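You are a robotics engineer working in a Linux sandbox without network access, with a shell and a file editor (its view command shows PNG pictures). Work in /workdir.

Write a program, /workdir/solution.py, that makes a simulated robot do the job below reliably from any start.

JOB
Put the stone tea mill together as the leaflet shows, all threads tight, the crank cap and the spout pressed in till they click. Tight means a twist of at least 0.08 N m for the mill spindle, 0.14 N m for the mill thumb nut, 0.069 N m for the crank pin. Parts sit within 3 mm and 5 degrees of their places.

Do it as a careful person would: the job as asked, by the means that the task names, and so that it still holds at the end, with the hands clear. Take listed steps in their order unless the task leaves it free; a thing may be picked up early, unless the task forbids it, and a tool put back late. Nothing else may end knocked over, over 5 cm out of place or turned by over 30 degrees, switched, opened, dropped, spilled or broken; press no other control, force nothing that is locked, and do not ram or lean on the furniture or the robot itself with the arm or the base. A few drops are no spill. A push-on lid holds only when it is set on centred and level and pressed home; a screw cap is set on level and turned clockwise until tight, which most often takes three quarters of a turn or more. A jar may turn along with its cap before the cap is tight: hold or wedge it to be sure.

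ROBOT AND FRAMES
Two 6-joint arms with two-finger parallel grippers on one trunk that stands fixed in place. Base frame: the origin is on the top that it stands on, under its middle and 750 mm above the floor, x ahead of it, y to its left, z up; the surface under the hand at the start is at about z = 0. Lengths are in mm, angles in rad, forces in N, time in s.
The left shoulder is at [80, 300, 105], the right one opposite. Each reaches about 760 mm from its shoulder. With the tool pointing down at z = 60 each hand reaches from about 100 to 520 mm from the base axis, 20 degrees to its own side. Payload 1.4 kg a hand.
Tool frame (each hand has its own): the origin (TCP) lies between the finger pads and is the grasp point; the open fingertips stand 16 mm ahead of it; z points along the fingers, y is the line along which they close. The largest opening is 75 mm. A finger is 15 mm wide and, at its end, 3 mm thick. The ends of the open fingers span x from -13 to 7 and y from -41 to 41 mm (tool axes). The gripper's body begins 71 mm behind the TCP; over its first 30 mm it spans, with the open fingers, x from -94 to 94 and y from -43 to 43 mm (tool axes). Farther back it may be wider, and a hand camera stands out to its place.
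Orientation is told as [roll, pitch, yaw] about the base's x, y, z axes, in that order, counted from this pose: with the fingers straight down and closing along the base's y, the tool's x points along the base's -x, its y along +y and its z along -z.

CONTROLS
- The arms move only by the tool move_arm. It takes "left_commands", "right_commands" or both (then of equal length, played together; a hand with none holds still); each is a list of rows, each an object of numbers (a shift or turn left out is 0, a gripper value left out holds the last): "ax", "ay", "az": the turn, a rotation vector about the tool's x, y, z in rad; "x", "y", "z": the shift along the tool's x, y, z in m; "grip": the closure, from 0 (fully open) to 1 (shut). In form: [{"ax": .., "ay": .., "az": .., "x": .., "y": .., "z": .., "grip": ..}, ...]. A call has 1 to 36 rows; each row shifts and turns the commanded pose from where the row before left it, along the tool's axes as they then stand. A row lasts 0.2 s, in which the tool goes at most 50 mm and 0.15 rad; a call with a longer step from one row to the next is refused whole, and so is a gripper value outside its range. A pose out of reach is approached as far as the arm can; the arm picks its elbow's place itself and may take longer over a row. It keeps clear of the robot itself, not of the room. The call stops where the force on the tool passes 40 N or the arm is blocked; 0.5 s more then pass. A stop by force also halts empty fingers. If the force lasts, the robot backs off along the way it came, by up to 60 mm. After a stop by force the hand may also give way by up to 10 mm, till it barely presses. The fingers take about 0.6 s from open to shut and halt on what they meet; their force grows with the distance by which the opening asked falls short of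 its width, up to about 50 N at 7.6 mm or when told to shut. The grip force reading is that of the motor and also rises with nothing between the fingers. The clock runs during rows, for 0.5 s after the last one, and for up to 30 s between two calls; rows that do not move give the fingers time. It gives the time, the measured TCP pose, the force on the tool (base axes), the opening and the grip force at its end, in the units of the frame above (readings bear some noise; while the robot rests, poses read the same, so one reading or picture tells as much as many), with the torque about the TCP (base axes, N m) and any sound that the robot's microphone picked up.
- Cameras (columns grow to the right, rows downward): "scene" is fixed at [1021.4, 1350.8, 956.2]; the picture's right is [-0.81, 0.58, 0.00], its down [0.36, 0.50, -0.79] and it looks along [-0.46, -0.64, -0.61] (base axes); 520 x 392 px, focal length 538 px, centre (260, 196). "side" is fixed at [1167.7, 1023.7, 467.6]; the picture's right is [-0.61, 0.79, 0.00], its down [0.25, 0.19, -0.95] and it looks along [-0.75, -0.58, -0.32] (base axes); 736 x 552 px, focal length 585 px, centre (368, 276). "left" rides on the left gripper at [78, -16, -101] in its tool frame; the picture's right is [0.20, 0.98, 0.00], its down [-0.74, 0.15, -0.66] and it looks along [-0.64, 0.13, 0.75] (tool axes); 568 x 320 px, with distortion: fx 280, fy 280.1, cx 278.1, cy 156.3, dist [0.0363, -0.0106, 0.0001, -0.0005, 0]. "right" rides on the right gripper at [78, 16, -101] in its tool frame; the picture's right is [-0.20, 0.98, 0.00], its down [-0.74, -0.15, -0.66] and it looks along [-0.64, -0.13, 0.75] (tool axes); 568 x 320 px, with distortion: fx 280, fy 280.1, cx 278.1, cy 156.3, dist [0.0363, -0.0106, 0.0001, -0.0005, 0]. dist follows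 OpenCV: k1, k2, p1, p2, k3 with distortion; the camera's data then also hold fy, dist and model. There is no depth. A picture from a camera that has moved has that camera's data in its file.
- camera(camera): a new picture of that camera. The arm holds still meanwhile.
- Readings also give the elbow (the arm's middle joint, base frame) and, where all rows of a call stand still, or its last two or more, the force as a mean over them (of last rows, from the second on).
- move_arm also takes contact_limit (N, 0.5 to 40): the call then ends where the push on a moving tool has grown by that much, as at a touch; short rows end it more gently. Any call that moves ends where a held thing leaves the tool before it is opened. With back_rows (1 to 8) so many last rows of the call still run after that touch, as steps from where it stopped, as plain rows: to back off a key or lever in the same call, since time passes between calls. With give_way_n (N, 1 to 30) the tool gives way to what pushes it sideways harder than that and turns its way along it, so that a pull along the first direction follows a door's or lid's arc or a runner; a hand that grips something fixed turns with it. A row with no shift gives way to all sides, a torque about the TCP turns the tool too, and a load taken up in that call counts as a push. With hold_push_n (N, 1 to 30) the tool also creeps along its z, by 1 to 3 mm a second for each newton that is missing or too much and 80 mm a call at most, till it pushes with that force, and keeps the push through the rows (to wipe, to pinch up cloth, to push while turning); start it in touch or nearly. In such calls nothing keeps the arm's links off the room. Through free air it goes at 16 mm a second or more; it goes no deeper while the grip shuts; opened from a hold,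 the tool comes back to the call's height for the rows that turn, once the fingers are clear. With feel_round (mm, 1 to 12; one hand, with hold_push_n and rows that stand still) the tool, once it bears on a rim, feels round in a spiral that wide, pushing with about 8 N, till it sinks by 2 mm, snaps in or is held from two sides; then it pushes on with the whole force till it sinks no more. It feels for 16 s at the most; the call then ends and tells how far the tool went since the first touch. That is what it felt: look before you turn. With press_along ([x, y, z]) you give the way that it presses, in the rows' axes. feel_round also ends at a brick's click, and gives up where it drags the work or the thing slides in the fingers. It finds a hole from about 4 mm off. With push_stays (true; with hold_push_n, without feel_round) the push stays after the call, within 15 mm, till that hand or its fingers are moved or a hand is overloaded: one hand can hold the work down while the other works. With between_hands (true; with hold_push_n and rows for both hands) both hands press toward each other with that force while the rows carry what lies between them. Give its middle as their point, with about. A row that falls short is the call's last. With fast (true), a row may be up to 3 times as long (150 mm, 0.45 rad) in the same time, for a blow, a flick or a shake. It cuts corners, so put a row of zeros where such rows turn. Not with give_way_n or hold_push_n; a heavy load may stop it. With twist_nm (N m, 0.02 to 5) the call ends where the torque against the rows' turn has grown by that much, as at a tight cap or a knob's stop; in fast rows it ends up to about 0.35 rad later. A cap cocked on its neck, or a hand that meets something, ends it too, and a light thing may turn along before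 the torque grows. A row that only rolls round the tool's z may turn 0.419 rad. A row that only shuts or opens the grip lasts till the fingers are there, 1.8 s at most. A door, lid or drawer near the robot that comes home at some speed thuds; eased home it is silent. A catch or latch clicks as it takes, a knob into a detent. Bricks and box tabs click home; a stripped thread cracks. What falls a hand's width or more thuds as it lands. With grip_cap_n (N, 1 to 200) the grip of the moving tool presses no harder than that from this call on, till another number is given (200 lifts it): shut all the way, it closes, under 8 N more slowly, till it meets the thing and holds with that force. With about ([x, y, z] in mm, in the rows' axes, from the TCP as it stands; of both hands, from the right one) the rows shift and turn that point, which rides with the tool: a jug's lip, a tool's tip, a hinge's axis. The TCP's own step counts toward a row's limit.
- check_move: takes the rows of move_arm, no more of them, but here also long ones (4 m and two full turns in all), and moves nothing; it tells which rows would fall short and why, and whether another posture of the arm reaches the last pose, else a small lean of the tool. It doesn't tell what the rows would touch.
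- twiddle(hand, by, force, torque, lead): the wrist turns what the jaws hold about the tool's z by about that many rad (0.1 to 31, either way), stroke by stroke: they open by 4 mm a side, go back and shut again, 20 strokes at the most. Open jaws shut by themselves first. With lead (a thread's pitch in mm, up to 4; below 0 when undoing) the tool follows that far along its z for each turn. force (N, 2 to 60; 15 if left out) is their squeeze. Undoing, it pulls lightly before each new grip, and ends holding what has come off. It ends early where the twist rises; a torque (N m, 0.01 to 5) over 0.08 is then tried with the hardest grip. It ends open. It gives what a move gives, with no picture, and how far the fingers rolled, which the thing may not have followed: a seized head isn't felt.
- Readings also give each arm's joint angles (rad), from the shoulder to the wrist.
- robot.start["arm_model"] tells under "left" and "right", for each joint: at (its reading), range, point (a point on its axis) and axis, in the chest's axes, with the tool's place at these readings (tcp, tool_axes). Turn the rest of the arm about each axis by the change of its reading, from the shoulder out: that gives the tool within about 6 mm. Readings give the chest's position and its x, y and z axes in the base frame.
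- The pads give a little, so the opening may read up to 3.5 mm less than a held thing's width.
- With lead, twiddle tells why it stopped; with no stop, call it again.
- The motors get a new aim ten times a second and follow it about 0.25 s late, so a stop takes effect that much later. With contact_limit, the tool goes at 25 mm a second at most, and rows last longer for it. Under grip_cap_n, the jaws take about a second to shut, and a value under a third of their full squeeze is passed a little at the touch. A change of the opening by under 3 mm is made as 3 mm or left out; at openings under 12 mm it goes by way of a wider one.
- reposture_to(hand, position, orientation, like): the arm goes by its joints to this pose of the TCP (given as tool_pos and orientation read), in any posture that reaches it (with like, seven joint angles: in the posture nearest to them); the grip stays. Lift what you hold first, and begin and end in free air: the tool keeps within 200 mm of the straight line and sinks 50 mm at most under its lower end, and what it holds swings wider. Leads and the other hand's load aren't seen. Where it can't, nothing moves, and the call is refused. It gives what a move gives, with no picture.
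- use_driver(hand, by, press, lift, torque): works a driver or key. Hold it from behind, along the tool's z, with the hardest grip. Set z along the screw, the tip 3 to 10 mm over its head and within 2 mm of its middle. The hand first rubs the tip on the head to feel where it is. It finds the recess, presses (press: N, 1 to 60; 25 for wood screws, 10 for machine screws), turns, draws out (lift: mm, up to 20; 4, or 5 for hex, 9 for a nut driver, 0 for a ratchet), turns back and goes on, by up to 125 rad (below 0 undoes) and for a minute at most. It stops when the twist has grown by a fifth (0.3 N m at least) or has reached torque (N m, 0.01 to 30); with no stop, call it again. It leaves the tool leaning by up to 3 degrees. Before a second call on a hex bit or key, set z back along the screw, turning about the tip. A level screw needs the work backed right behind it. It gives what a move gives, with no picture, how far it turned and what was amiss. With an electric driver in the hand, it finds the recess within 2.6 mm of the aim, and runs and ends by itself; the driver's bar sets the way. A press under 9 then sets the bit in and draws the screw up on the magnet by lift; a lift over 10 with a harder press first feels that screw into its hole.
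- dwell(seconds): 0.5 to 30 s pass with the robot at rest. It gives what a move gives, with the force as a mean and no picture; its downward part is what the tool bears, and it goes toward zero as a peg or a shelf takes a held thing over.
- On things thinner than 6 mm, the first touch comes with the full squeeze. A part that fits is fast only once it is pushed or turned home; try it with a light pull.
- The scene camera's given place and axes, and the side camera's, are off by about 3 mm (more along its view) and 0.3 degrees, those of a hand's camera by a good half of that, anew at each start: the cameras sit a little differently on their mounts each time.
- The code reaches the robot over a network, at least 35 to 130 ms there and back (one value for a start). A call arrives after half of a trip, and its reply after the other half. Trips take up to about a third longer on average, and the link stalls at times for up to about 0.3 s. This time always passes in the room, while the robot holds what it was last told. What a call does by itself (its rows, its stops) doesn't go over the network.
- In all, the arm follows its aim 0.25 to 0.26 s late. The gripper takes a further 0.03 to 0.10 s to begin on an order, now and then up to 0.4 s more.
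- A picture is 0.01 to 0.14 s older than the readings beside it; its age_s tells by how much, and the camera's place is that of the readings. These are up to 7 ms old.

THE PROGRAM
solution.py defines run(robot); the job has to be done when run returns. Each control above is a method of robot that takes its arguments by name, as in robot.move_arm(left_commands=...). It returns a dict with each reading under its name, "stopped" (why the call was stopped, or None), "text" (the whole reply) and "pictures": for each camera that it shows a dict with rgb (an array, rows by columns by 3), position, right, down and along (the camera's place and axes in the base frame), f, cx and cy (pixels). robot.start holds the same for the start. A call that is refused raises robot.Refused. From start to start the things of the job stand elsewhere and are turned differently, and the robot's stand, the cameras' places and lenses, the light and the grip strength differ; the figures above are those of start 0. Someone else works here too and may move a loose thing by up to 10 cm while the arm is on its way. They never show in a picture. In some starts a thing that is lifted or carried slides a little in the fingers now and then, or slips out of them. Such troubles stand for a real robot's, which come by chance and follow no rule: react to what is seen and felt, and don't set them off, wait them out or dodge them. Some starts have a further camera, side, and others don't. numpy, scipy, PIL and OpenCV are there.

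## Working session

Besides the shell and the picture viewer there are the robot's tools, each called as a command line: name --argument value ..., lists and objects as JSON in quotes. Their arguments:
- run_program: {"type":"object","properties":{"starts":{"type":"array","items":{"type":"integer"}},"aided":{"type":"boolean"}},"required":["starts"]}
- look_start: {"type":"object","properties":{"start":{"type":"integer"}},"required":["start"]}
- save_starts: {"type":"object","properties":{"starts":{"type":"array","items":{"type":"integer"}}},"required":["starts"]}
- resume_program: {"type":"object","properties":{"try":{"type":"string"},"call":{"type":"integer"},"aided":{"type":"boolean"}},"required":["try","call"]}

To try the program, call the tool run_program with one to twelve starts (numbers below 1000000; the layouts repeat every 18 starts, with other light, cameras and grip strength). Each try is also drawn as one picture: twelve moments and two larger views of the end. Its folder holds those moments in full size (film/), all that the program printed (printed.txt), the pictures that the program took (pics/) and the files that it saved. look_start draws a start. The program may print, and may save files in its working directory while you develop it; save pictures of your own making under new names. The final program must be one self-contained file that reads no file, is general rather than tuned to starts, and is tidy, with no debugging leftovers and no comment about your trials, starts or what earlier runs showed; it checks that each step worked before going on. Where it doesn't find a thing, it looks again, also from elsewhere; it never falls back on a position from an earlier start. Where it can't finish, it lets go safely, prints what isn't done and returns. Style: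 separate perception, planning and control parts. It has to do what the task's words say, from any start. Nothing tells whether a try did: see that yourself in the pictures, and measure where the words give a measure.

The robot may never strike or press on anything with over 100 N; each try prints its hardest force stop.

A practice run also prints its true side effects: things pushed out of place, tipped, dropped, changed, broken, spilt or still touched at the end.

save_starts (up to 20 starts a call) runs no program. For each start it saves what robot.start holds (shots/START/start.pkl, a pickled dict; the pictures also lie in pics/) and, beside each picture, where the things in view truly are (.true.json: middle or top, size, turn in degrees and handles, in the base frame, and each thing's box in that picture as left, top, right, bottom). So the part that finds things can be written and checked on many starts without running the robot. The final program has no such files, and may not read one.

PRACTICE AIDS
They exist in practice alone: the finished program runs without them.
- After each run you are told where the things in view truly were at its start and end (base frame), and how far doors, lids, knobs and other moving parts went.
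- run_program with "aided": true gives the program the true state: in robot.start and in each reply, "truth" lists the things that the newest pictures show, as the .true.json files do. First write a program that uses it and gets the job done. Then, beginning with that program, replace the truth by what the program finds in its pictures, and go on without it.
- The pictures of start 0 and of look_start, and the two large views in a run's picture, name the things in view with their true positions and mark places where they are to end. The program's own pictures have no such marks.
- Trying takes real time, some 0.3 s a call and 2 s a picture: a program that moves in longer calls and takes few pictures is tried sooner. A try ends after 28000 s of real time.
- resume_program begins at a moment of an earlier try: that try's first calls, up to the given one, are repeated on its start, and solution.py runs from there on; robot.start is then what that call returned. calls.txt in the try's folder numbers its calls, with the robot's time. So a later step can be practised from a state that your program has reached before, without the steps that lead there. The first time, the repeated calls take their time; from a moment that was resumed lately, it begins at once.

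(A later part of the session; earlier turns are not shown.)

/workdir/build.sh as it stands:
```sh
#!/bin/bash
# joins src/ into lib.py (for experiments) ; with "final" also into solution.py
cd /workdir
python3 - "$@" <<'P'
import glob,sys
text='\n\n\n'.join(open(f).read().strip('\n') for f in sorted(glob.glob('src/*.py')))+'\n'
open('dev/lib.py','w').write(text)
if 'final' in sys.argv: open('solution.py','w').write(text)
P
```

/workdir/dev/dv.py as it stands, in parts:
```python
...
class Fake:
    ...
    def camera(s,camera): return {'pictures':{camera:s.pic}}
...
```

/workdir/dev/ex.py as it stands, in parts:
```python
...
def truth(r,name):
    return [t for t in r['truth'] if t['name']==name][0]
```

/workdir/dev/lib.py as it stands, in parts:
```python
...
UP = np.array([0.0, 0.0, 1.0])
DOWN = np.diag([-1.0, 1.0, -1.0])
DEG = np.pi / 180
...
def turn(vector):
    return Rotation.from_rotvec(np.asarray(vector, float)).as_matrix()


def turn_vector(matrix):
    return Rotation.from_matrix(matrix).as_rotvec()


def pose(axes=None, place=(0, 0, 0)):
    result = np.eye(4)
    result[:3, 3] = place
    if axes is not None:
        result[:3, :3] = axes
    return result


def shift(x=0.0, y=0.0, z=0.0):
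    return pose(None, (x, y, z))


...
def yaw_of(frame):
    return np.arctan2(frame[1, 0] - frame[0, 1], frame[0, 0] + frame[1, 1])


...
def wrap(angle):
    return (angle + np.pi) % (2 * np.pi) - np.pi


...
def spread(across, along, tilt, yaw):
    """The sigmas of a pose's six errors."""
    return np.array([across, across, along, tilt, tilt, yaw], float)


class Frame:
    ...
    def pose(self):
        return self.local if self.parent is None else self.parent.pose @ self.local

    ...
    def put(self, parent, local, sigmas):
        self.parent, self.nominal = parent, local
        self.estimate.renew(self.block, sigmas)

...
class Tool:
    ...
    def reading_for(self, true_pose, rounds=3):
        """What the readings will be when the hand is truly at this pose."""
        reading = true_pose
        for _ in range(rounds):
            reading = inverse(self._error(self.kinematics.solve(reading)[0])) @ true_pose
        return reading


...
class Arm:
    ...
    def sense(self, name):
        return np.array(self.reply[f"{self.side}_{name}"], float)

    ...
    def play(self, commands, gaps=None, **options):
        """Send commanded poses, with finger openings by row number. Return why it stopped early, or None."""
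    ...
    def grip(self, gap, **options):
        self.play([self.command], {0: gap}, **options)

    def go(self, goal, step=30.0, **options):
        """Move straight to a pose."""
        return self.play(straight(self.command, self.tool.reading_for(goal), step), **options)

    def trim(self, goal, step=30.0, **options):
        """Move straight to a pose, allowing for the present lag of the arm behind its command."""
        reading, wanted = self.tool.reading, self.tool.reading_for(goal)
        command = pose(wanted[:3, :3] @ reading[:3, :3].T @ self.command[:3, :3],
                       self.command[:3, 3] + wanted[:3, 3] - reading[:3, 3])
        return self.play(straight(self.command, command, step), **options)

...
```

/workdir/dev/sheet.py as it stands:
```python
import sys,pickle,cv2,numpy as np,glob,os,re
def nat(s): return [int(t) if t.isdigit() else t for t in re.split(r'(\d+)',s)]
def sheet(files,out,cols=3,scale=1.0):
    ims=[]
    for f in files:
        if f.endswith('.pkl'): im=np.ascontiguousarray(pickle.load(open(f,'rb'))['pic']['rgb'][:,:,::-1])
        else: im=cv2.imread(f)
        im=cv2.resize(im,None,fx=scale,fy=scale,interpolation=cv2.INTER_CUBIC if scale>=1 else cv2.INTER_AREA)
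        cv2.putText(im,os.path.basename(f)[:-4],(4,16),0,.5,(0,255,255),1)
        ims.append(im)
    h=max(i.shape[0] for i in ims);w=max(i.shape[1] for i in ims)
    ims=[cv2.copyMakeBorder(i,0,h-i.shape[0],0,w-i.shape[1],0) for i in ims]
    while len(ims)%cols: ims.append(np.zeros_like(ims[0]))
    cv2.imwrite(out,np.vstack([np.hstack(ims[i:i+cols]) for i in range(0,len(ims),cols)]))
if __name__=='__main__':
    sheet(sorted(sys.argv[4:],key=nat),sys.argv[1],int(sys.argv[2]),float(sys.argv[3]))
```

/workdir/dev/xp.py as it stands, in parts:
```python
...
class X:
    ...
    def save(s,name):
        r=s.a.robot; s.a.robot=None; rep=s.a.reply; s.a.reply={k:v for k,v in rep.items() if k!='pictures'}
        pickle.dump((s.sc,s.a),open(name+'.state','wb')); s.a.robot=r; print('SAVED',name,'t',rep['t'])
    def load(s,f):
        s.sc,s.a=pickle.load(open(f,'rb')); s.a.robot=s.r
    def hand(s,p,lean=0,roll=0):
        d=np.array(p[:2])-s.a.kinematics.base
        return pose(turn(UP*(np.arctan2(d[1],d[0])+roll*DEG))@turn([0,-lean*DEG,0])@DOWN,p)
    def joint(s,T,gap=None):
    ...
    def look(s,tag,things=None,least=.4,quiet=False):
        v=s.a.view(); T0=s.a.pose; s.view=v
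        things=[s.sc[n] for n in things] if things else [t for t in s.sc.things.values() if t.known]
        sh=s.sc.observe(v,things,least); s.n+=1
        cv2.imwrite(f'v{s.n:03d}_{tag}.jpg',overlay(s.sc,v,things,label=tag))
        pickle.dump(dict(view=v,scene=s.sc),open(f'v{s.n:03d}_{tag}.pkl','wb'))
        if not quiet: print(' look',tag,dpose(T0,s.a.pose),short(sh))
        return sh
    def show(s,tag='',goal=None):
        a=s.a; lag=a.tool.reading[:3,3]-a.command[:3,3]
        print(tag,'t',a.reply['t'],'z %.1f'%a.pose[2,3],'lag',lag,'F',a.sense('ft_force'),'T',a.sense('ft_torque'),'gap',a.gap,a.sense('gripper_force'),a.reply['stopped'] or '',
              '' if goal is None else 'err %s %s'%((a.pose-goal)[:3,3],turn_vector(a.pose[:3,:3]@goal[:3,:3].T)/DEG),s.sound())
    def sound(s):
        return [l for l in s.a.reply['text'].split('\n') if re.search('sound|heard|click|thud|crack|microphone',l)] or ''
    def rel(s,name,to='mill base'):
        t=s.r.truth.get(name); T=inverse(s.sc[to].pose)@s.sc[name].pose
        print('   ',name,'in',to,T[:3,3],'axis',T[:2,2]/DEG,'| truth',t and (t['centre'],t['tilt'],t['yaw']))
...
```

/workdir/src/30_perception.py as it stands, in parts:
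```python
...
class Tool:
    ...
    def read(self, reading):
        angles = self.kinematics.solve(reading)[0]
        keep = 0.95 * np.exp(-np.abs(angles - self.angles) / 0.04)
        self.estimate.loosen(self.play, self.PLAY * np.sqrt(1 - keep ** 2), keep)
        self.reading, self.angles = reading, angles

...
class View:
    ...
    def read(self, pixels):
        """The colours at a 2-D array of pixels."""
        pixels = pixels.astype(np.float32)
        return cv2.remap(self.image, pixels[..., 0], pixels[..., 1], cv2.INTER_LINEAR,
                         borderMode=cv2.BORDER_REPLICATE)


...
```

run_program --starts '[0]' --aided true

```text
start 0: the program ran to its end; ended at 200 s after 41 calls; force stops 0; side effects: none; picture: runs/008_start0/film.png
truly, at the start (base frame, mm): mill base middle [278.0, 500.0, 55.0], turned 89.0 degrees; brass sleeve middle [271.0, 318.0, 30.0], turned 93.0 degrees; runner stone middle [468.0, 688.0, 23.0], turned -112.0 degrees; crank grip middle [339.0, 321.0, 32.0], turned 93.0 degrees; copper hopper middle [117.0, 558.0, 25.0], turned 119.0 degrees; hopper lid middle [203.0, 826.0, 17.0], turned 74.0 degrees; powder bowl middle [517.0, 156.0, 17.0], turned 88.0 degrees; powder sieve middle [415.0, 155.0, 9.0], turned 69.0 degrees; mill spindle middle [275.0, 250.0, 40.0], turned 93.0 degrees; mill thumb nut middle [410.0, 256.0, 18.0], turned 93.0 degrees; crank pin middle [343.0, 253.0, 43.0], turned 93.0 degrees; crank cap middle [407.0, 324.0, 18.0], turned 93.0 degrees; bamboo spout middle [462.0, 421.0, 9.0], turned 103.0 degrees; paper cup middle [388.0, -293.0, 73.0], turned 101.0 degrees; peg board middle [341.0, 287.0, 10.0], turned 93.0 degrees; paper cup middle [397.0, -53.0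, 73.0], turned 102.0 degrees
truly, at the end (base frame, mm): mill base middle [278.0, 500.0, 55.0], turned 89.0 degrees; brass sleeve middle [272.0, 318.0, 30.0], turned 93.0 degrees; runner stone middle [468.0, 688.0, 23.0], turned -112.0 degrees; crank grip middle [339.0, 321.0, 32.0], turned 93.0 degrees; copper hopper middle [117.0, 558.0, 25.0], turned 119.0 degrees; hopper lid middle [203.0, 826.0, 17.0], turned 74.0 degrees; powder bowl middle [517.0, 156.0, 17.0], turned 88.0 degrees; powder sieve middle [415.0, 155.0, 9.0], turned 69.0 degrees; mill spindle middle [277.0, 460.0, 134.0], turned -80.0 degrees; mill thumb nut middle [410.0, 256.0, 18.0], turned 92.0 degrees; crank pin middle [343.0, 253.0, 43.0], turned 92.0 degrees; crank cap middle [407.0, 324.0, 18.0], turned 93.0 degrees; bamboo spout middle [462.0, 421.0, 9.0], turned 103.0 degrees; paper cup middle [388.0, -293.0, 73.0], turned 101.0 degrees; peg board middle [341.0, 287.0, 10.0], turned 92.0 degrees; paper cup middle [397.0, -53.0, 73.0], turned 102.0 degrees
ill base [  0.09   0.79 111.89] axis [-0.25  0.05] | truth ([277.0, 460.0, 141.0], 1, 142.0)
z109 t 26.4 z 143.3 lag [ 0.11  1.05 -0.59] F [-0.2  0.9  0.4] T [-0.01  0.01 -0.04] gap 13.0 29.8  err [-0.35 -0.16  0.76] [ 0.17 -0.11  0.02] 
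 look z109 [ 0.2  -0.03  0.21  0.01  0.07 -0.01] spindle=0.88 base=0.93
    mill spindle in mill base [ -0.11   0.57 109.73] axis [-0.14  0.08] | truth ([277.0, 460.0, 139.0], 0, 142.0)
z107 t 27.9 z 141.6 lag [-0.38  1.25  0.65] F [-0.1  0.4  1.8] T [0.   0.   0.05] gap 13.0 29.2  err [-0.3  -0.    1.09] [-0.09 -0.18  0.14] 
 look z107 [ 0.68 -0.56 -0.21  0.04  0.09  0.1 ] spindle=0.88 base=0.93
    mill spindle in mill base [ -0.61   0.28 108.12] axis [0.12 0.24] | truth ([277.0, 459.0, 138.0], 1, 142.0)
z105 t 29.5 z 139.9 lag [-0.18  0.69  1.85] F [-0.7 -0.1  1. ] T [-0.08 -0.1   0.02] gap 13.0 29.4  err [ 0.22 -0.77  1.32] [-0.3   0.26 -0.17] 
 look z105 [-0.41  0.46 -0.03 -0.07 -0.07 -0.05] spindle=0.81 base=0.95
    mill spindle in mill base [ -0.06  -0.06 106.26] axis [ 0.16 -0.19] | truth ([277.0, 460.0, 136.0], 0, 142.0)
z103 t 31.1 z 139.7 lag [0.22 0.6  4.92] F [1.7 1.9 4.6] T [-0.19  0.06  0.04] gap 13.0 29.0  err [ 0.52 -0.29  3.16] [ 0.09 -0.   -0.02] 
 look z103 [ 0.24  0.21  0.01 -0.01  0.04 -0.05] spindle=0.75 base=0.95
    mill spindle in mill base [  0.    -0.19 106.12] axis [-0.01 -0.04] | truth ([277.0, 460.0, 136.0], 0, 142.0)
SAVED on t 31.1
t: 103.0
left_tool_pos: [274.8, 461.1, 127.6]
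left_orientation: [0.002, 0.04, -1.152]
left_ft_force: [-0.1, 0.9, 0.1]
left_mean force: [0.21, 0.23, 0.13]
left_ft_torque: [0.01, -0.03, 0.0]
left_finger_gap: 75.1
left_gripper_force: 0.0
left_joint angles: [-0.454, -0.04, 0.0, 1.862, 1.318, 1.611, -1.607]
left_elbow: [68.1, 303.9, 369.0]
fingers rolled: 4.887
strokes: 4
 look tw [ 0.41  0.55  0.03 -0.07 -0.03 -0.07] base=0.91
    mill spindle in mill base [ 1.78  3.43 94.6 ] axis [-1.03 -0.18] | truth ([277.0, 460.0, 135.0], 0, -134.0)
t: 200.2
left_tool_pos: [275.4, 459.3, 125.3]
left_orientation: [0.04, 0.003, 0.392]
left_ft_force: [-0.1, 0.5, -0.1]
left_mean force: [-0.1, 0.0, -0.01]
left_ft_torque: [-0.03, -0.03, 0.0]
left_finger_gap: 75.1
left_gripper_force: 0.0
left_joint angles: [-0.581, 0.141, 0.0, 1.674, 1.321, 1.611, -0.188]
left_elbow: [108.0, 330.9, 366.0]
fingers rolled: 4.59
strokes: 4
 look tw [-0.09  0.28  0.01 -0.   -0.02 -0.1 ] base=0.91
    mill spindle in mill base [ 0.95  0.62 92.46] axis [-0.56  0.2 ] | truth ([277.0, 460.0, 134.0], 0, -80.0)
```

```bash
cd /workdir; head -32 runs/008_start0/printed.txt | cut -c1-200; tail -8 runs/008_start0/calls.txt; cd runs/008_start0; ls *.jpg; python3 ../../dev/sheet.py ../../tmp/a.png 2 0.75 v005* v007* v011* v017* 2>&1
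```

```text
 look a [-0.87 -1.24 -2.34  1.07 -0.42 -1.93] base=0.93 board=1.00 stone=0.79 nut=0.91 cap=0.84 bowl=0.83 spout=0.76
 look b [-0.69  0.51  0.62  0.45 -0.01 -0.02] base=0.90 board=1.00 stone=0.87 cap=0.76 hopper=0.96 lid=0.79 spout=0.72
 look hover [ 0.2   0.49 -0.67 -0.06 -0.1  -0.18] base=0.93 board=1.00 spindle=0.84 sleeve=0.96 nut=0.91 pin=0.92 grip=0.94 spout=0.63
 look near [-0.15 -0.37  0.05  0.06  0.05 -0.03] base=0.80 board=1.00 spindle=0.77 sleeve=0.84 nut=0.87 pin=0.90 grip=0.91 spout=0.63
at t 10.3 z 45.6 lag [ 0.74 -0.99  1.97] F [0.3 1.3 0.4] T [ 0.04  0.   -0.03] gap 35.1 0.0  err [ 0.3  -0.68 -0.49] [-0.15  0.27 -0.03] 
 look at [ 0.15 -0.16  0.18 -0.03  0.02 -0.05] base=0.90 board=1.00 spindle=0.80 sleeve=0.82 pin=1.00 grip=1.00
at t 11.4 z 44.3 lag [ 0.05 -1.16  0.01] F [ 0.3  0.1 -0.1] T [-0.02  0.03  0.03] gap 35.1 0.1  err [-0.52  0.11 -1.75] [ 0.17  0.2  -0.3 ] 
closed t 13.0 z 44.5 lag [-0.25 -0.06  0.21] F [ 0.8 -0.1 -0.6] T [-0.01  0.02  0.  ] gap 13.0 29.3  err [-0.82  1.2  -1.56] [ 0.31  0.27 -0.19] 
 look closed [ 0.19 -1.    0.15  0.08 -0.04  0.07] base=1.00 board=1.00 spindle=0.59 sleeve=0.79 grip=0.95
   local [-0.24 -1.09  2.09 -0.21  0.27  0.3 ]
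lifted t 15.6 z 81.4 lag [ 0.25 -0.7  -2.76] F [-0.3  1.1 -1.6] T [-0.03  0.03  0.  ] gap 13.0 28.5   
 look lifted [-0.51  0.34 -0.13  0.02 -0.11 -0.16] base=0.73 board=1.00 spindle=1.00 sleeve=0.81 grip=0.91 spout=0.57
   slid [ 0.58 -0.19  0.22  0.29  0.07 -0.04]
 look z125 [-0.12  0.15  0.47 -0.03  0.07  0.15] spindle=1.00 base=0.95
z125 t 20.5 z 158.9 lag [ 0.26 -2.33 -1.05] F [-1.  -0.4 -0.6] T [ 0.01 -0.01 -0.01] gap 13.0 29.1  err [ 0.05 -0.31  0.42] [-0.26 -0.1   0.09] 
    mill spindle in mill base [ -0.46  -0.11 125.42] axis [0.25 0.1 ] | truth ([277.0, 460.0, 155.0], 0, 142.0)
 look z120 [-0.05 -0.16  0.06  0.    0.01  0.04] spindle=1.00 base=0.96
z120 t 21.5 z 153.7 lag [ 0.86 -0.66 -0.8 ] F [1.4 0.3 0.3] T [-0.02  0.01  0.  ] gap 13.0 29.7  err [0.62 1.28 0.2 ] [ 0.21 -0.04 -0.02] 
    mill spindle in mill base [  1.41  -0.63 120.21] axis [-0.21  0.04] | truth ([277.0, 462.0, 150.0], 0, 142.0)
 look z116 [ 0.14  0.32  0.04 -0.03  0.03 -0.05] spindle=0.94 base=0.95
z116 t 22.6 z 150.0 lag [ 0.81  0.3  -0.37] F [1.  0.3 0.8] T [-0.05  0.04  0.01] gap 13.0 28.9  err [0.01 0.84 0.49] [-0.08  0.22 -0.09] 
    mill spindle in mill base [  0.8    0.13 116.49] axis [ 0.08 -0.22] | truth ([277.0, 461.0, 146.0], 0, 142.0)
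 look z113 [ 0.05  0.26 -0.06 -0.02 -0.   -0.04] spindle=0.76 base=0.94
z113 t 23.6 z 144.9 lag [ 1.33  1.75 -2.  ] F [0.6 0.6 0. ] T [-0.03  0.03 -0.01] gap 13.0 28.7  err [ 0.63  1.21 -1.59] [ 0.12 -0.11  0.06] 
    mill spindle in mill base [  1.29  -0.68 111.41] axis [-0.12  0.11] | truth ([278.0, 461.0, 141.0], 0, 142.0)
SAVED above t 23.6
 look z113 [ 0.24  0.16  0.18 -0.02  0.07 -0.02] spindle=0.82 base=0.94
    mill spindle in mill base [  1.42  -0.29 111.21] axis [-0.08  0.04] | truth ([278.0, 461.0, 141.0], 0, 142.0)
z111 t 24.8 z 145.4 lag [ 0.6   1.31 -1.08] F [-0.4  0.8 -0.7] T [-0.01 -0.01 -0.02] gap 13.0 29.4  err [-0.64 -0.62  0.98] [ 0.2   0.01 -0.07] 
 look z111 [-0.34  0.71 -0.19 -0.03 -0.09 -0.11] spindle=0.81 base=0.92
    mill spindle in mill base [  0.09   0.79 111.89] axis [-0.25  0.05] | truth ([277.0, 460.0, 141.0], 1, 142.0)
z109 t 26.4 z 143.3 lag [ 0.11  1.05 -0.59] F [-0.2  0.9  0.4] T [-0.01  0.01 -0.04] gap 13.0 29.8  err [-0.35 -0.16  0.76] [ 0.17 -0.11  0.02] 
34 29.5 s move_arm
35 29.6 s camera
36 31.1 s move_arm
37 31.2 s camera
38 103.0 s twiddle
39 103.1 s camera
40 200.2 s twiddle
41 200.3 s camera
v001_a.jpg
v002_b.jpg
v003_hover.jpg
v004_near.jpg
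v005_at.jpg
v006_closed.jpg
v007_lifted.jpg
v008_z125.jpg
v009_z120.jpg
v010_z116.jpg
v011_z113.jpg
v012_z113.jpg
v013_z111.jpg
v014_z109.jpg
v015_z107.jpg
v016_z105.jpg
v017_z103.jpg
v018_tw.jpg
v019_tw.jpg
Traceback (most recent call last):
  File "/workdir/runs/008_start0/../../dev/sheet.py", line 16, in <module>
    sheet(sorted(sys.argv[4:],key=nat),sys.argv[1],int(sys.argv[2]),float(sys.argv[3]))
    ~~~~~^^^^^^^^^^^^^^^^^^^^^^^^^^^^^^^^^^^^^^^^^^^^^^^^^^^^^^^^^^^^^^^^^^^^^^^^^^^^^^
  File "/workdir/runs/008_start0/../../dev/sheet.py", line 6, in sheet
    if f.endswith('.pkl'): im=np.ascontiguousarray(pickle.load(open(f,'rb'))['pic']['rgb'][:,:,::-1])
                                                   ~~~~~~~~~~~~~~~~~~~~~~~~~^^^^^^^
KeyError: 'pic'
```

View /workdir/tmp/a.png

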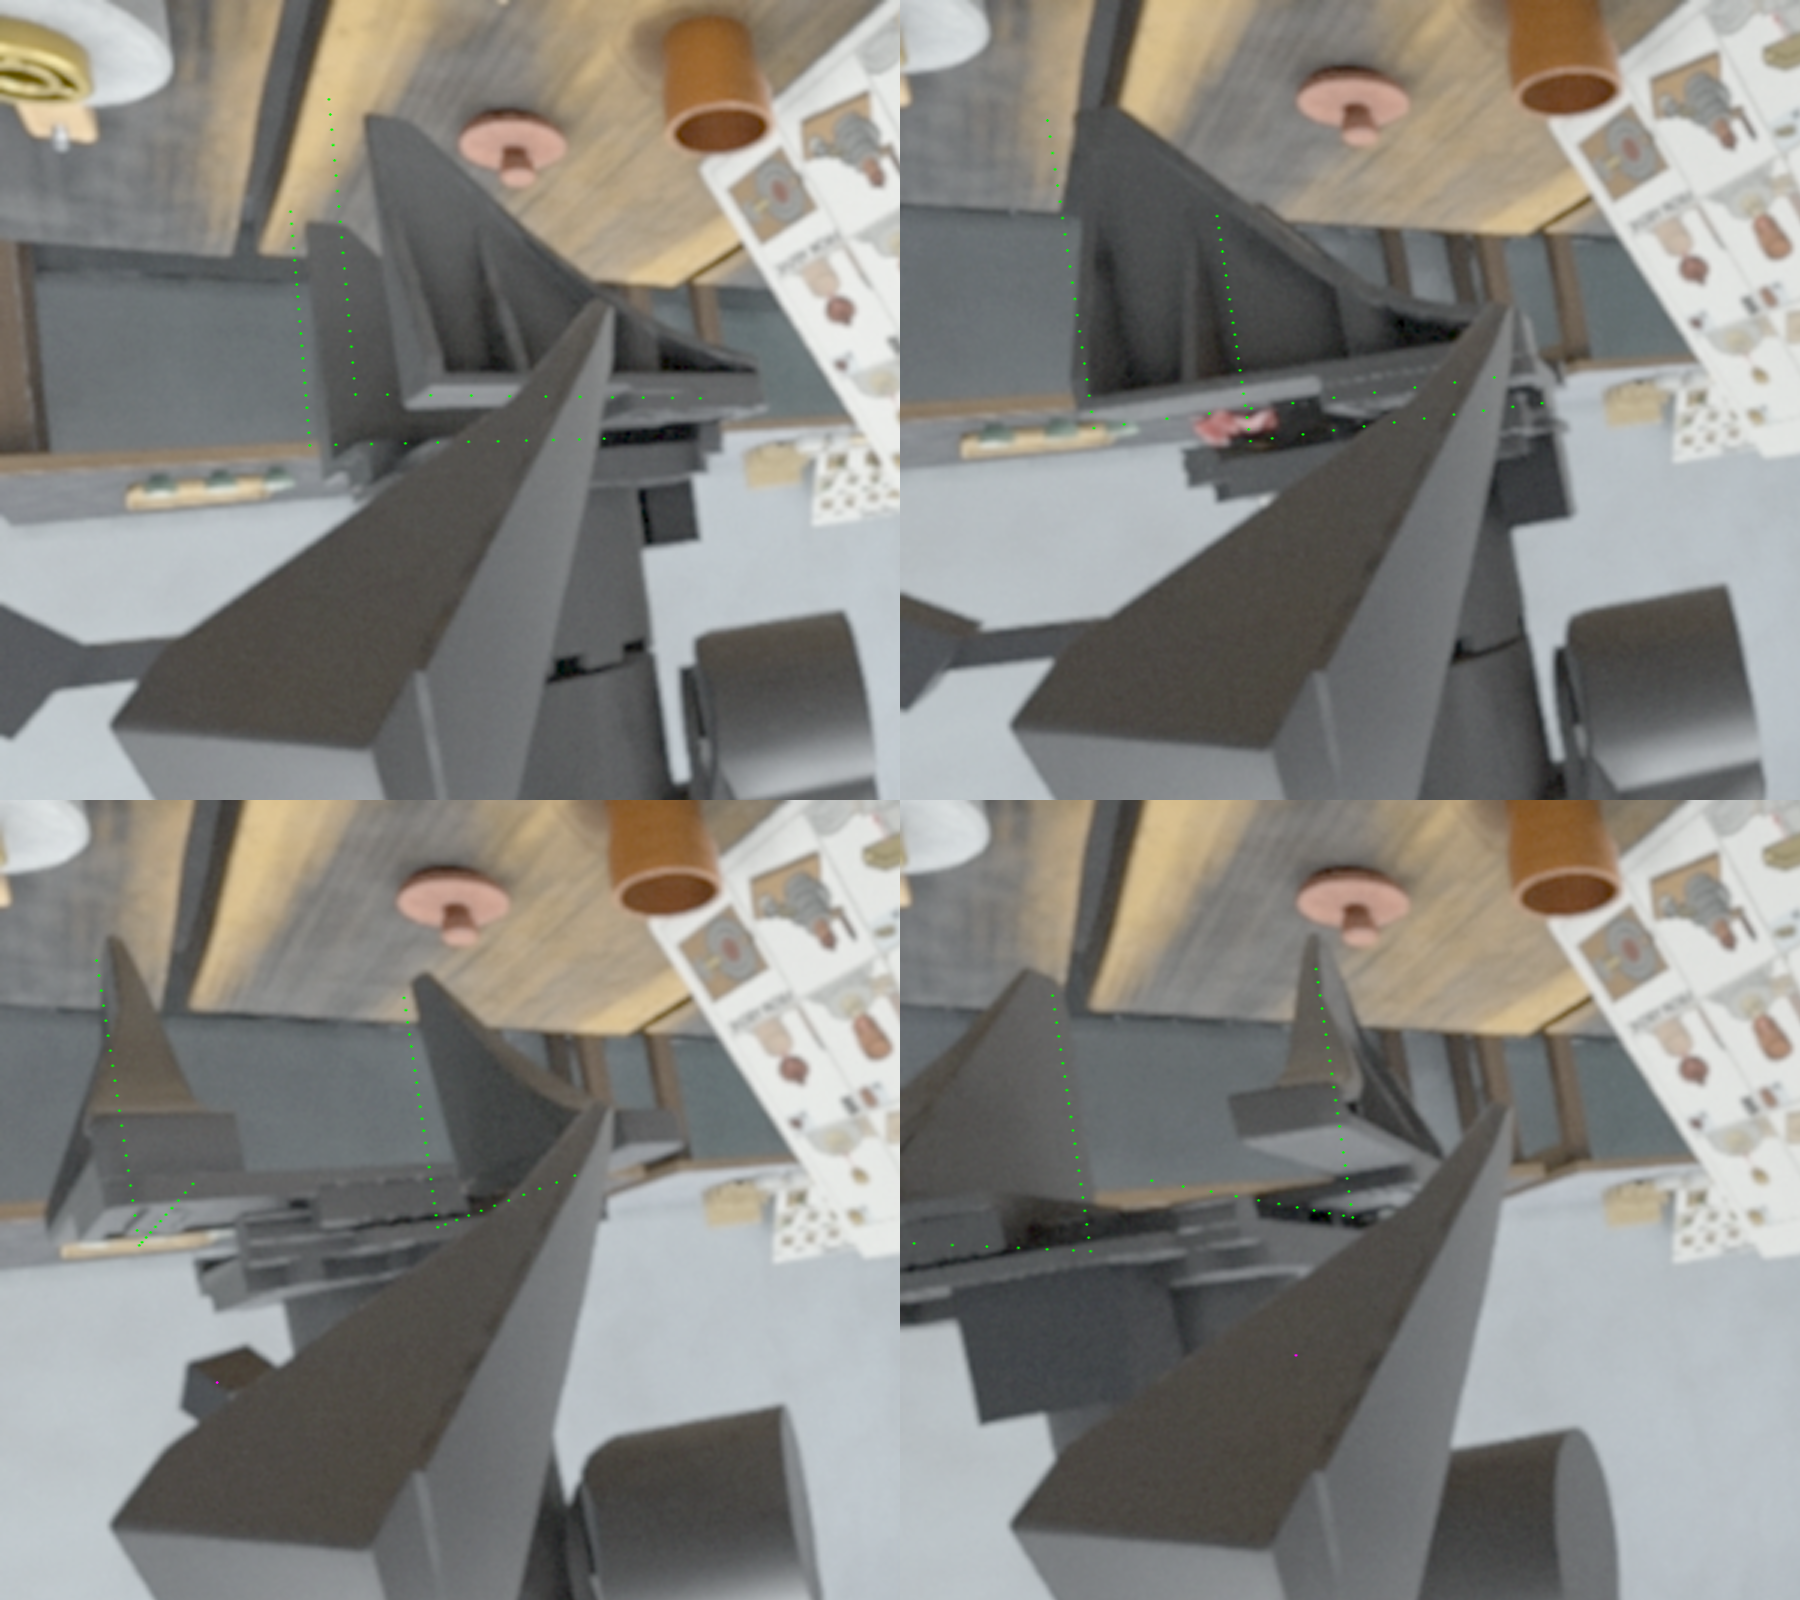

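```bash
cd /workdir/runs/008_start0; python3 ../../dev/sheet.py ../../tmp/a.png 2 0.7 v005*g v007*g v011*g v017*g
```

```text
(no output)
```

View /workdir/tmp/a.png

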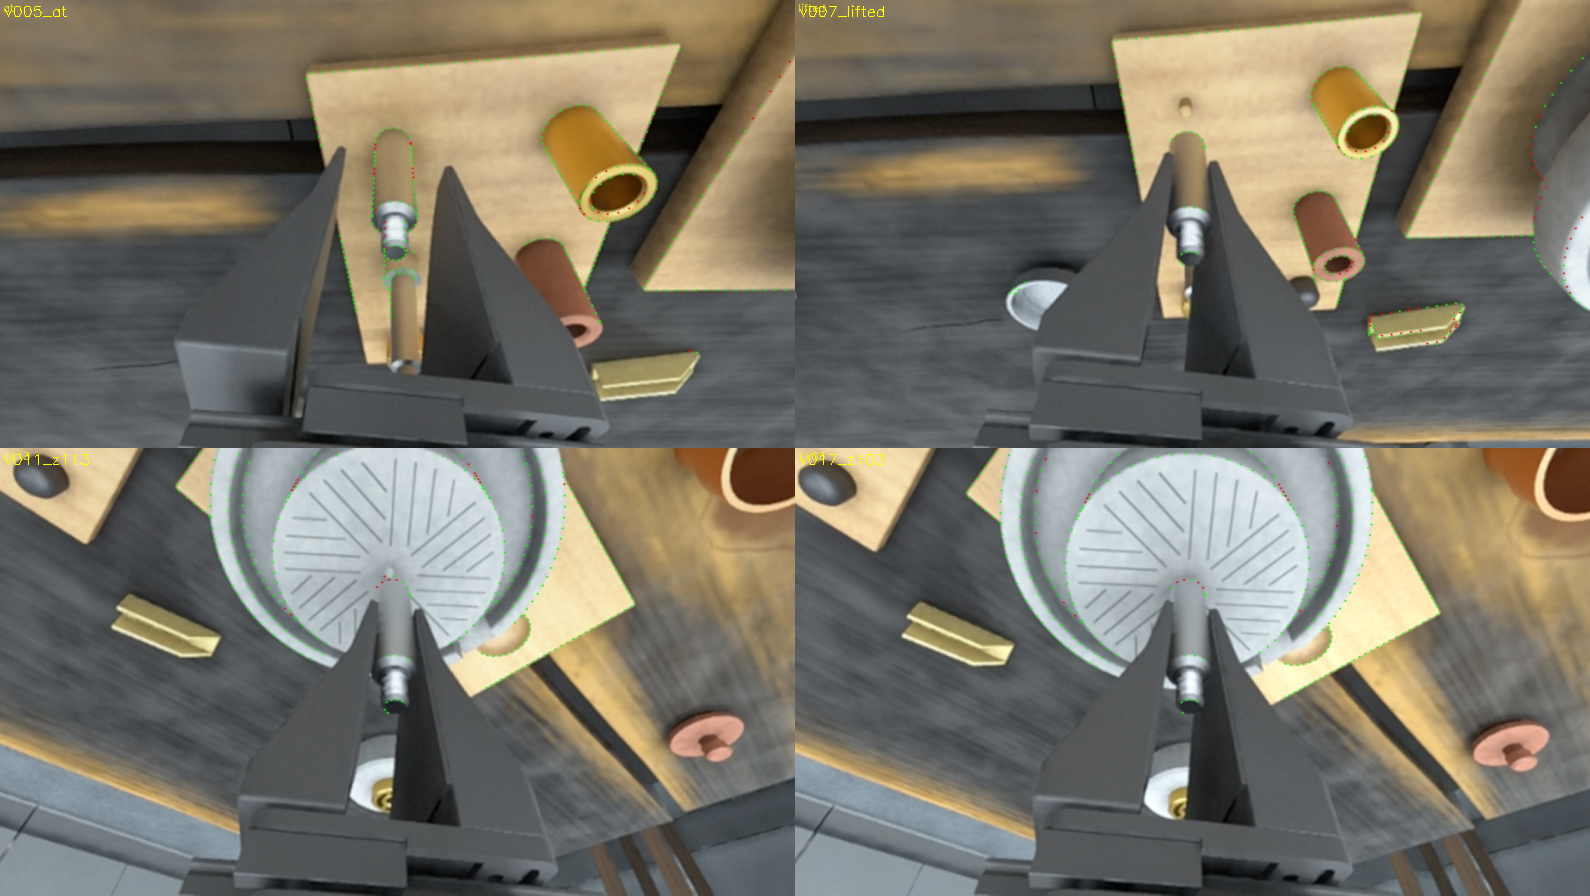

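```bash
cd /workdir
cat >> dev/xp.py <<'E'
def arc(x,centre,z,lean,a0,a1,dz=0,step=.12):
    n=int(np.ceil(abs(a1-a0)*DEG/step))
    return [x.a.tool.reading_for(x.hand(np.r_[centre[:2],z+dz*k/n],lean,a0+(a1-a0)*k/n)) for k in range(1,n+1)]
def stroke(x,name,z,lean,span,width,force,dz=-.3,look=True,**kw):
    a=x.a; c=x.sc[name].pose[:3,3]
    a.grip(width+12)
    why=a.play(arc(x,c,z,lean,-span,span,step=.14)); assert not why,why
    a.grip(0,grip_cap_n=force); T0=a.sense('ft_torque'); g=a.gap; f=a.sense('gripper_force')
    y0=x.r.truth[name]['yaw']; r0=yaw_of(a.tool.reading@DOWN4)
    a.play(arc(x,c,z,lean,span,-span,dz),**kw)
    turned=wrap(r0-yaw_of(a.tool.reading@DOWN4))/DEG
    x.r.camera(camera=a.side) if look else None
    t=x.r.truth[name]
    print('F%d(%.0f) gap %.1f hand %.0f part %.0f z %.0f tilt %d Tz %.2f->%.2f lagrot %.2f F'%(force,f,g,turned,(y0-t['yaw']+90)%360-90,t['centre'][2],t['tilt'],T0[2],a.sense('ft_torque')[2],turn_vector(a.tool.reading[:3,:3]@a.command[:3,:3].T)[2]/DEG),a.sense('ft_force'),a.reply['stopped'] or '',x.sound())
    return (y0-t['yaw']+90)%360-90
DOWN4=pose(DOWN)
E
cat > solution.py <<'E'
import sys; sys.path.insert(0,'/workdir/dev')
from xp import *
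def run(robot):
    x=X(robot,'left',0); x.load('/workdir/runs/008_start0/on.state'); a=x.a; sc=x.sc; N='mill spindle'
    a.trim(a.pose); a.play([shift(z=3)@a.command]); x.show('eased')
    a.grip(30); sc[N].put(sc['mill base'],shift(z=106),spread(.2,.5,.005,0)); x.look('open'); x.rel(N)
    c=sc[N].pose[:3,3]
    a.go(x.hand(c+32*UP,20,-50)); x.look('lean'); x.rel(N)
    force=10; stuck=0
    for i in range(34):
        d=stroke(x,N,136,20,50,14,force)
        if d<50:
            if not stuck: x.save('stuck')
            stuck+=1; force=[10,10,14,18,24,30,40,50,50,50,50,50,50,50][stuck]
            if stuck>8: break
    print(a.reply['text'])
E
```

```text
(no output)
```

resume_program --try "008_start0" --call 37 --aided true

```text
start 0: the program crashed; ended at 278 s after 133 calls; force stops 0; side effects: none; picture: runs/009_start0/film.png
truly, at the start (base frame, mm): mill base middle [278.0, 500.0, 55.0], turned 89.0 degrees; brass sleeve middle [271.0, 318.0, 30.0], turned 93.0 degrees; runner stone middle [468.0, 688.0, 23.0], turned -112.0 degrees; crank grip middle [339.0, 321.0, 32.0], turned 93.0 degrees; copper hopper middle [117.0, 558.0, 25.0], turned 119.0 degrees; hopper lid middle [203.0, 826.0, 17.0], turned 74.0 degrees; powder bowl middle [517.0, 156.0, 17.0], turned 88.0 degrees; powder sieve middle [415.0, 155.0, 9.0], turned 69.0 degrees; mill spindle middle [275.0, 250.0, 40.0], turned 93.0 degrees; mill thumb nut middle [410.0, 256.0, 18.0], turned 93.0 degrees; crank pin middle [343.0, 253.0, 43.0], turned 93.0 degrees; crank cap middle [407.0, 324.0, 18.0], turned 93.0 degrees; bamboo spout middle [462.0, 421.0, 9.0], turned 103.0 degrees; paper cup middle [388.0, -293.0, 73.0], turned 101.0 degrees; peg board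 middle [341.0, 287.0, 10.0], turned 93.0 degrees; paper cup middle [397.0, -53.0, 73.0], turned 102.0 degrees
truly, at the end (base frame, mm): mill base middle [278.0, 500.0, 55.0], turned 89.0 degrees; brass sleeve middle [272.0, 318.0, 30.0], turned 93.0 degrees; runner stone middle [468.0, 688.0, 23.0], turned -112.0 degrees; crank grip middle [339.0, 321.0, 32.0], turned 93.0 degrees; copper hopper middle [117.0, 558.0, 25.0], turned 119.0 degrees; hopper lid middle [203.0, 826.0, 17.0], turned 74.0 degrees; powder bowl middle [517.0, 156.0, 17.0], turned 88.0 degrees; powder sieve middle [415.0, 155.0, 9.0], turned 69.0 degrees; mill spindle middle [277.0, 460.0, 130.0], turned 154.0 degrees; mill thumb nut middle [410.0, 256.0, 18.0], turned 92.0 degrees; crank pin middle [343.0, 253.0, 43.0], turned 92.0 degrees; crank cap middle [407.0, 324.0, 18.0], turned 93.0 degrees; bamboo spout middle [462.0, 421.0, 9.0], turned 103.0 degrees; paper cup middle [388.0, -293.0, 73.0], turned 101.0 degrees; peg board middle [341.0, 287.0, 10.0], turned 92.0 degrees; paper cup middle [397.0, -53.0, 73.0], turned 102.0 degrees
 99 z 133 tilt 0 Tz 0.01->0.04 lagrot 0.14 F [-2.  -2.  -0.2]  
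F10(11) gap 13.5 hand 99 part 99 z 132 tilt 0 Tz -0.02->0.09 lagrot 0.22 F [ 0.2 -2.1 -1. ]  
F10(9) gap 13.5 hand 99 part 100 z 132 tilt 0 Tz -0.03->0.03 lagrot 0.19 F [-0.8 -1.6  0. ]  
F10(11) gap 13.5 hand 100 part 99 z 132 tilt 0 Tz -0.03->0.03 lagrot 0.21 F [-0.1 -2.1  0. ]  
F10(8) gap 13.5 hand 99 part 99 z 132 tilt 0 Tz -0.02->0.06 lagrot 0.43 F [ 1.  -0.6  2.6]  
F10(11) gap 13.5 hand 99 part 99 z 131 tilt 0 Tz -0.03->0.09 lagrot 0.45 F [ 0.  -0.7  0.6]  
F10(12) gap 13.2 hand 99 part 99 z 131 tilt 0 Tz -0.03->0.03 lagrot 0.12 F [-1.8 -3.  -0.3]  
F10(11) gap 13.5 hand 100 part 100 z 131 tilt 0 Tz 0.00->0.05 lagrot 0.03 F [-1.5 -2.3 -0.9]  
F10(8) gap 13.2 hand 100 part 100 z 130 tilt 0 Tz -0.02->0.11 lagrot -0.20 F [-1.  -4.  -0.3]  
F10(13) gap 13.5 hand 100 part 99 z 130 tilt 0 Tz 0.02->0.05 lagrot 0.12 F [ 0.7 -2.6 -0.2]  
F10(9) gap 13.2 hand 99 part 98 z 130 tilt 0 Tz 0.01->0.05 lagrot 0.20 F [-0.4 -2.3  0. ]  
F10(11) gap 13.5 hand 99 part 61 z 130 tilt 0 Tz 0.02->0.11 lagrot 0.12 F [ 0.6 -3.8 -1. ]  
F10(14) gap 13.2 hand 100 part 4 z 130 tilt 0 Tz 0.03->0.10 lagrot -0.31 F [ 1.3 -3.7  0.8]  
SAVED stuck t 256.9
F10(9) gap 13.2 hand 100 part 0 z 130 tilt 0 Tz -0.04->0.06 lagrot -0.54 F [ 0.6 -4.4  0.7]  
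F14(10) gap 13.2 hand 100 part 0 z 130 tilt 0 Tz -0.03->0.03 lagrot 0.00 F [-0.4  0.1 -0.3] stopped in row 15 (left hand): the held thing left the tool; the commanded pose is now the measured one 
Traceback (most recent call last):
  File "solution.py", line 11, in run
    d=stroke(x,N,136,20,50,14,force)
  File "/workdir/dev/xp.py", line 72, in stroke
    why=a.play(arc(x,c,z,lean,-span,span,step=.14)); assert not why,why
  File "/workdir/dev/lib.py", line 766, in play
    self._take(self.robot.move_arm(**{f"{self.side}_commands": rows}, **options))
               ~~~~~~~~~~~~~~~~~~~^^^^^^^^^^^^^^^^^^^^^^^^^^^^^^^^^^^^^^^^^^^^^^
  File "/workdir/dev/xp.py", line 11, in call
    rep=f(**kw); s.note(rep); return rep
Refused: row 1 steps farther than a row can; nothing moved
```

```bash
cd /workdir/runs/009_start0; head -14 printed.txt | cut -c1-170; tail -12 calls.txt; ls pics | tail -4; python3 ../../dev/sheet.py ../../tmp/a.png 2 1.3 $(ls pics/*left.png | tail -4)
```

```text
eased t 32.8 z 139.8 lag [0.32 0.7  2.02] F [-0.7  1.3  1.3] T [-0.1  -0.01 -0.02] gap 13.0 29.3   
 look open [-0.49  1.31  0.46  0.18  0.   -0.04] base=0.91 board=1.00 spindle=0.68 cap=0.72 hopper=0.93 lid=0.80 spout=0.79
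    mill spindle in mill base [ -0.03  -0.04 106.25] axis [0.08 0.02] | truth ([277.0, 460.0, 136.0], 0, 142.0)
 look lean [ 0.52 -0.53 -0.15 -0.18  0.07  0.07] base=0.91 board=1.00 spindle=0.74 sleeve=0.70 stone=0.78 nut=0.74 pin=0.72 grip=0.91 cap=0.94 bowl=0.62 sieve=0.75
    mill spindle in mill base [ -0.03  -0.05 106.23] axis [0.04 0.01] | truth ([277.0, 460.0, 136.0], 0, 142.0)
F10(13) gap 13.2 hand 99 part 99 z 135 tilt 0 Tz -0.01->0.04 lagrot 0.59 F [-1.2  0.5  0.4]  
F10(11) gap 13.5 hand 100 part 99 z 135 tilt 0 Tz -0.01->0.05 lagrot 0.47 F [-1.9 -0.8  0.4]  
F10(9) gap 13.5 hand 100 part 99 z 135 tilt 0 Tz 0.00->0.05 lagrot 0.40 F [ 0.2 -0.5  0.6]  
F10(10) gap 13.5 hand 99 part 99 z 135 tilt 0 Tz -0.02->0.03 lagrot 0.63 F [-1.1 -2.1  0.5]  
F10(10) gap 13.5 hand 99 part 99 z 134 tilt 0 Tz -0.03->0.02 lagrot 0.55 F [ 0.2 -0.8 -0.1]  
F10(10) gap 13.5 hand 100 part 100 z 134 tilt 0 Tz -0.01->0.05 lagrot 0.29 F [-1.9 -1.9  0.5]  
F10(10) gap 13.5 hand 99 part 99 z 134 tilt 0 Tz -0.04->0.06 lagrot 0.46 F [-1.  -1.6 -0.1]  
F10(14) gap 13.5 hand 100 part 99 z 133 tilt 0 Tz -0.01->0.04 lagrot 0.23 F [-1.2 -1.4 -0.6]  
F10(9) gap 13.5 hand 99 part 99 z 133 tilt 0 Tz 0.02->0.08 lagrot 0.35 F [-1.1 -1.7  0.8]  
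158 257.0 s camera
159 258.0 s move_arm
160 261.1 s move_arm
161 262.9 s move_arm
162 266.6 s move_arm
163 266.7 s camera
164 267.6 s move_arm
165 270.8 s move_arm
166 272.4 s move_arm
167 276.5 s move_arm
168 276.6 s camera
169 277.5 s move_arm
197_left.json
197_left.png
202_left.json
202_left.png
```

View /workdir/tmp/a.png

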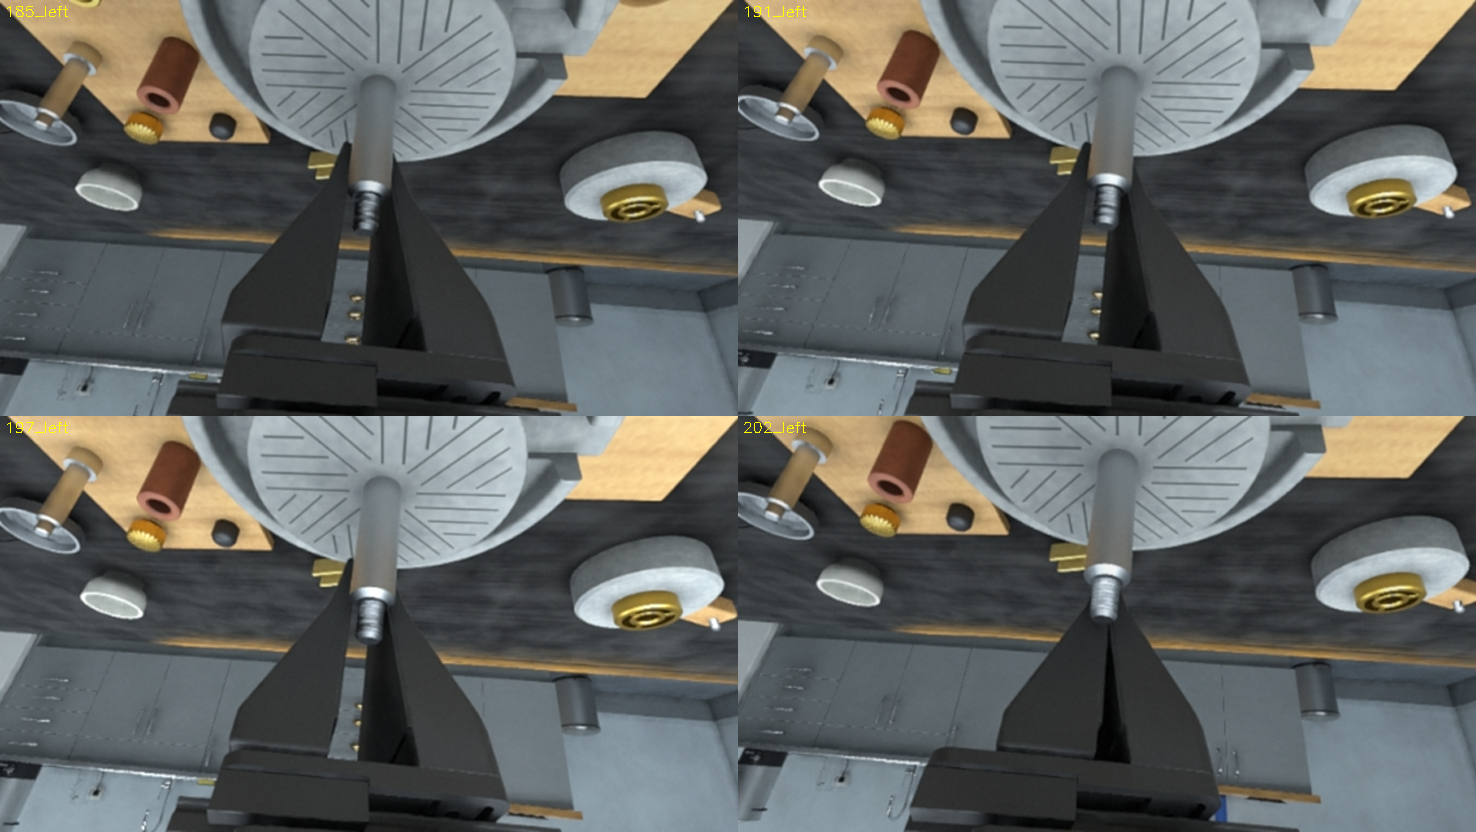

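```bash
cd /workdir/runs/009_start0; ls -l --time-style=full-iso solution.py v001*g stuck.state printed.txt film.png pics/*.json | awk '{print $7,$9}' | sed -n '1,6p;30,60p'; cd ../008_start0;  ls -l --time-style=full-iso solution.py v001*g v017*g v018*g v019*g printed.txt | awk '{print $7,$9}'
```

```text
00:00:00.000000000 film.png
00:00:00.000000000 pics/043_left.json
00:00:00.000000000 pics/048_left.json
00:00:00.000000000 pics/050_left.json
00:00:00.000000000 pics/057_left.json
00:00:00.000000000 pics/063_left.json
10:17:16.869334495 printed.txt
10:06:11.571112280 solution.py
10:16:19.184138243 stuck.state
10:07:30.917710145 v001_open.jpg
10:04:24.978832498 printed.txt
09:57:03.385629756 solution.py
09:57:08.997908046 v001_a.jpg
09:58:56.791890029 v017_z103.jpg
10:01:04.943097683 v018_tw.jpg
10:04:24.975574214 v019_tw.jpg
```

```bash
cd /workdir/runs; for r in 005_start1 005_start5; do ls -lt --time-style=full-iso $r/*.pkl $r/solution.py | awk '{print $7,$9}' | sed -n '1p;$p'; tail -1 $r/calls.txt; done; cd 008_start0; ls -l --time-style=full-iso v*g | awk '{print $7,$9}' | cut -c1-10,19- | paste - - - ; awk '{printf "%s:%s%s ",$1,$2,substr($4,1,1)}' calls.txt
```

```text
09:33:14.901453143 005_start1/millL43.pkl
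09:28:02.067394379 005_start1/solution.py
165 113.5 s camera
09:32:25.748903519 005_start5/fingL10.pkl
09:28:02.329567974 005_start5/solution.py
128 92.0 s camera
09:57:08.9 v001_a.jpg	09:57:14.6 v002_b.jpg	09:57:20.5 v003_hover.jpg
09:57:25.2 v004_near.jpg	09:57:32.0 v005_at.jpg	09:57:42.7 v006_closed.jpg
09:57:55.8 v007_lifted.jpg	09:58:10.1 v008_z125.jpg	09:58:14.6 v009_z120.jpg
09:58:18.9 v010_z116.jpg	09:58:23.9 v011_z113.jpg	09:58:28.4 v012_z113.jpg
09:58:33.2 v013_z111.jpg	09:58:39.0 v014_z109.jpg	09:58:44.1 v015_z107.jpg
09:58:50.7 v016_z105.jpg	09:58:56.7 v017_z103.jpg	10:01:04.9 v018_tw.jpg
10:04:24.9 v019_tw.jpg		
1:1.4m 2:1.5c 3:3.5m 4:3.6c 5:6.3m 6:6.3c 7:7.9m 8:8.0c 9:9.5m 10:10.3m 11:10.3c 12:11.4m 13:13.0m 14:13.0c 15:15.6m 16:15.6c 17:17.3m 18:19.5m 19:19.5c 20:20.5m 21:20.6c 22:21.5m 23:21.6c 24:22.6m 25:22.6c 26:23.6m 27:23.7c 28:24.8m 29:24.9c 30:26.4m 31:26.4c 32:27.9m 33:28.0c 34:29.5m 35:29.6c 36:31.1m 37:31.2c 38:103.0t 39:103.1c 40:200.2t 41:200.3c 
```

```bash
cd /workdir
python3 - <<'E'
f='/workdir/dev/xp.py'; s=open(f).read()
s=s.replace("return pose(turn(UP*(np.arctan2(d[1],d[0])+roll*DEG))@turn([0,-lean*DEG,0])@DOWN,p)","return pose(turn(UP*(np.arctan2(d[1],d[0])+roll*DEG))@turn([0,-lean*DEG,0])@DOWN,p)@shift(2.5,0,-6)")
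s=s.replace("    why=a.play(arc(x,c,z,lean,-span,span,step=.14)); assert not why,why\n","    why=a.go(x.hand(np.r_[c[:2],z],lean,span)); assert not why,why\n")
open(f,'w').write(s)
E
cat > solution.py <<'E'
import sys; sys.path.insert(0,'/workdir/dev')
from xp import *
def run(robot):
    x=X(robot,'left',0); x.load('/workdir/runs/009_start0/stuck.state'); a=x.a; sc=x.sc; N='mill spindle'
    a.grip(30); sc[N].put(sc['mill base'],shift(z=100),spread(.2,.5,.005,0))
    a.go(x.hand(sc[N].pose[:3,3]+30*UP,20,0)); x.look('lean'); x.rel(N)
    for force in (10,14,18,24,30,40,50,200,200):
        stroke(x,N,130,20,12,14,force,dz=0)
    print(a.reply['text'][:900])
E
```

```text
(no output)
```

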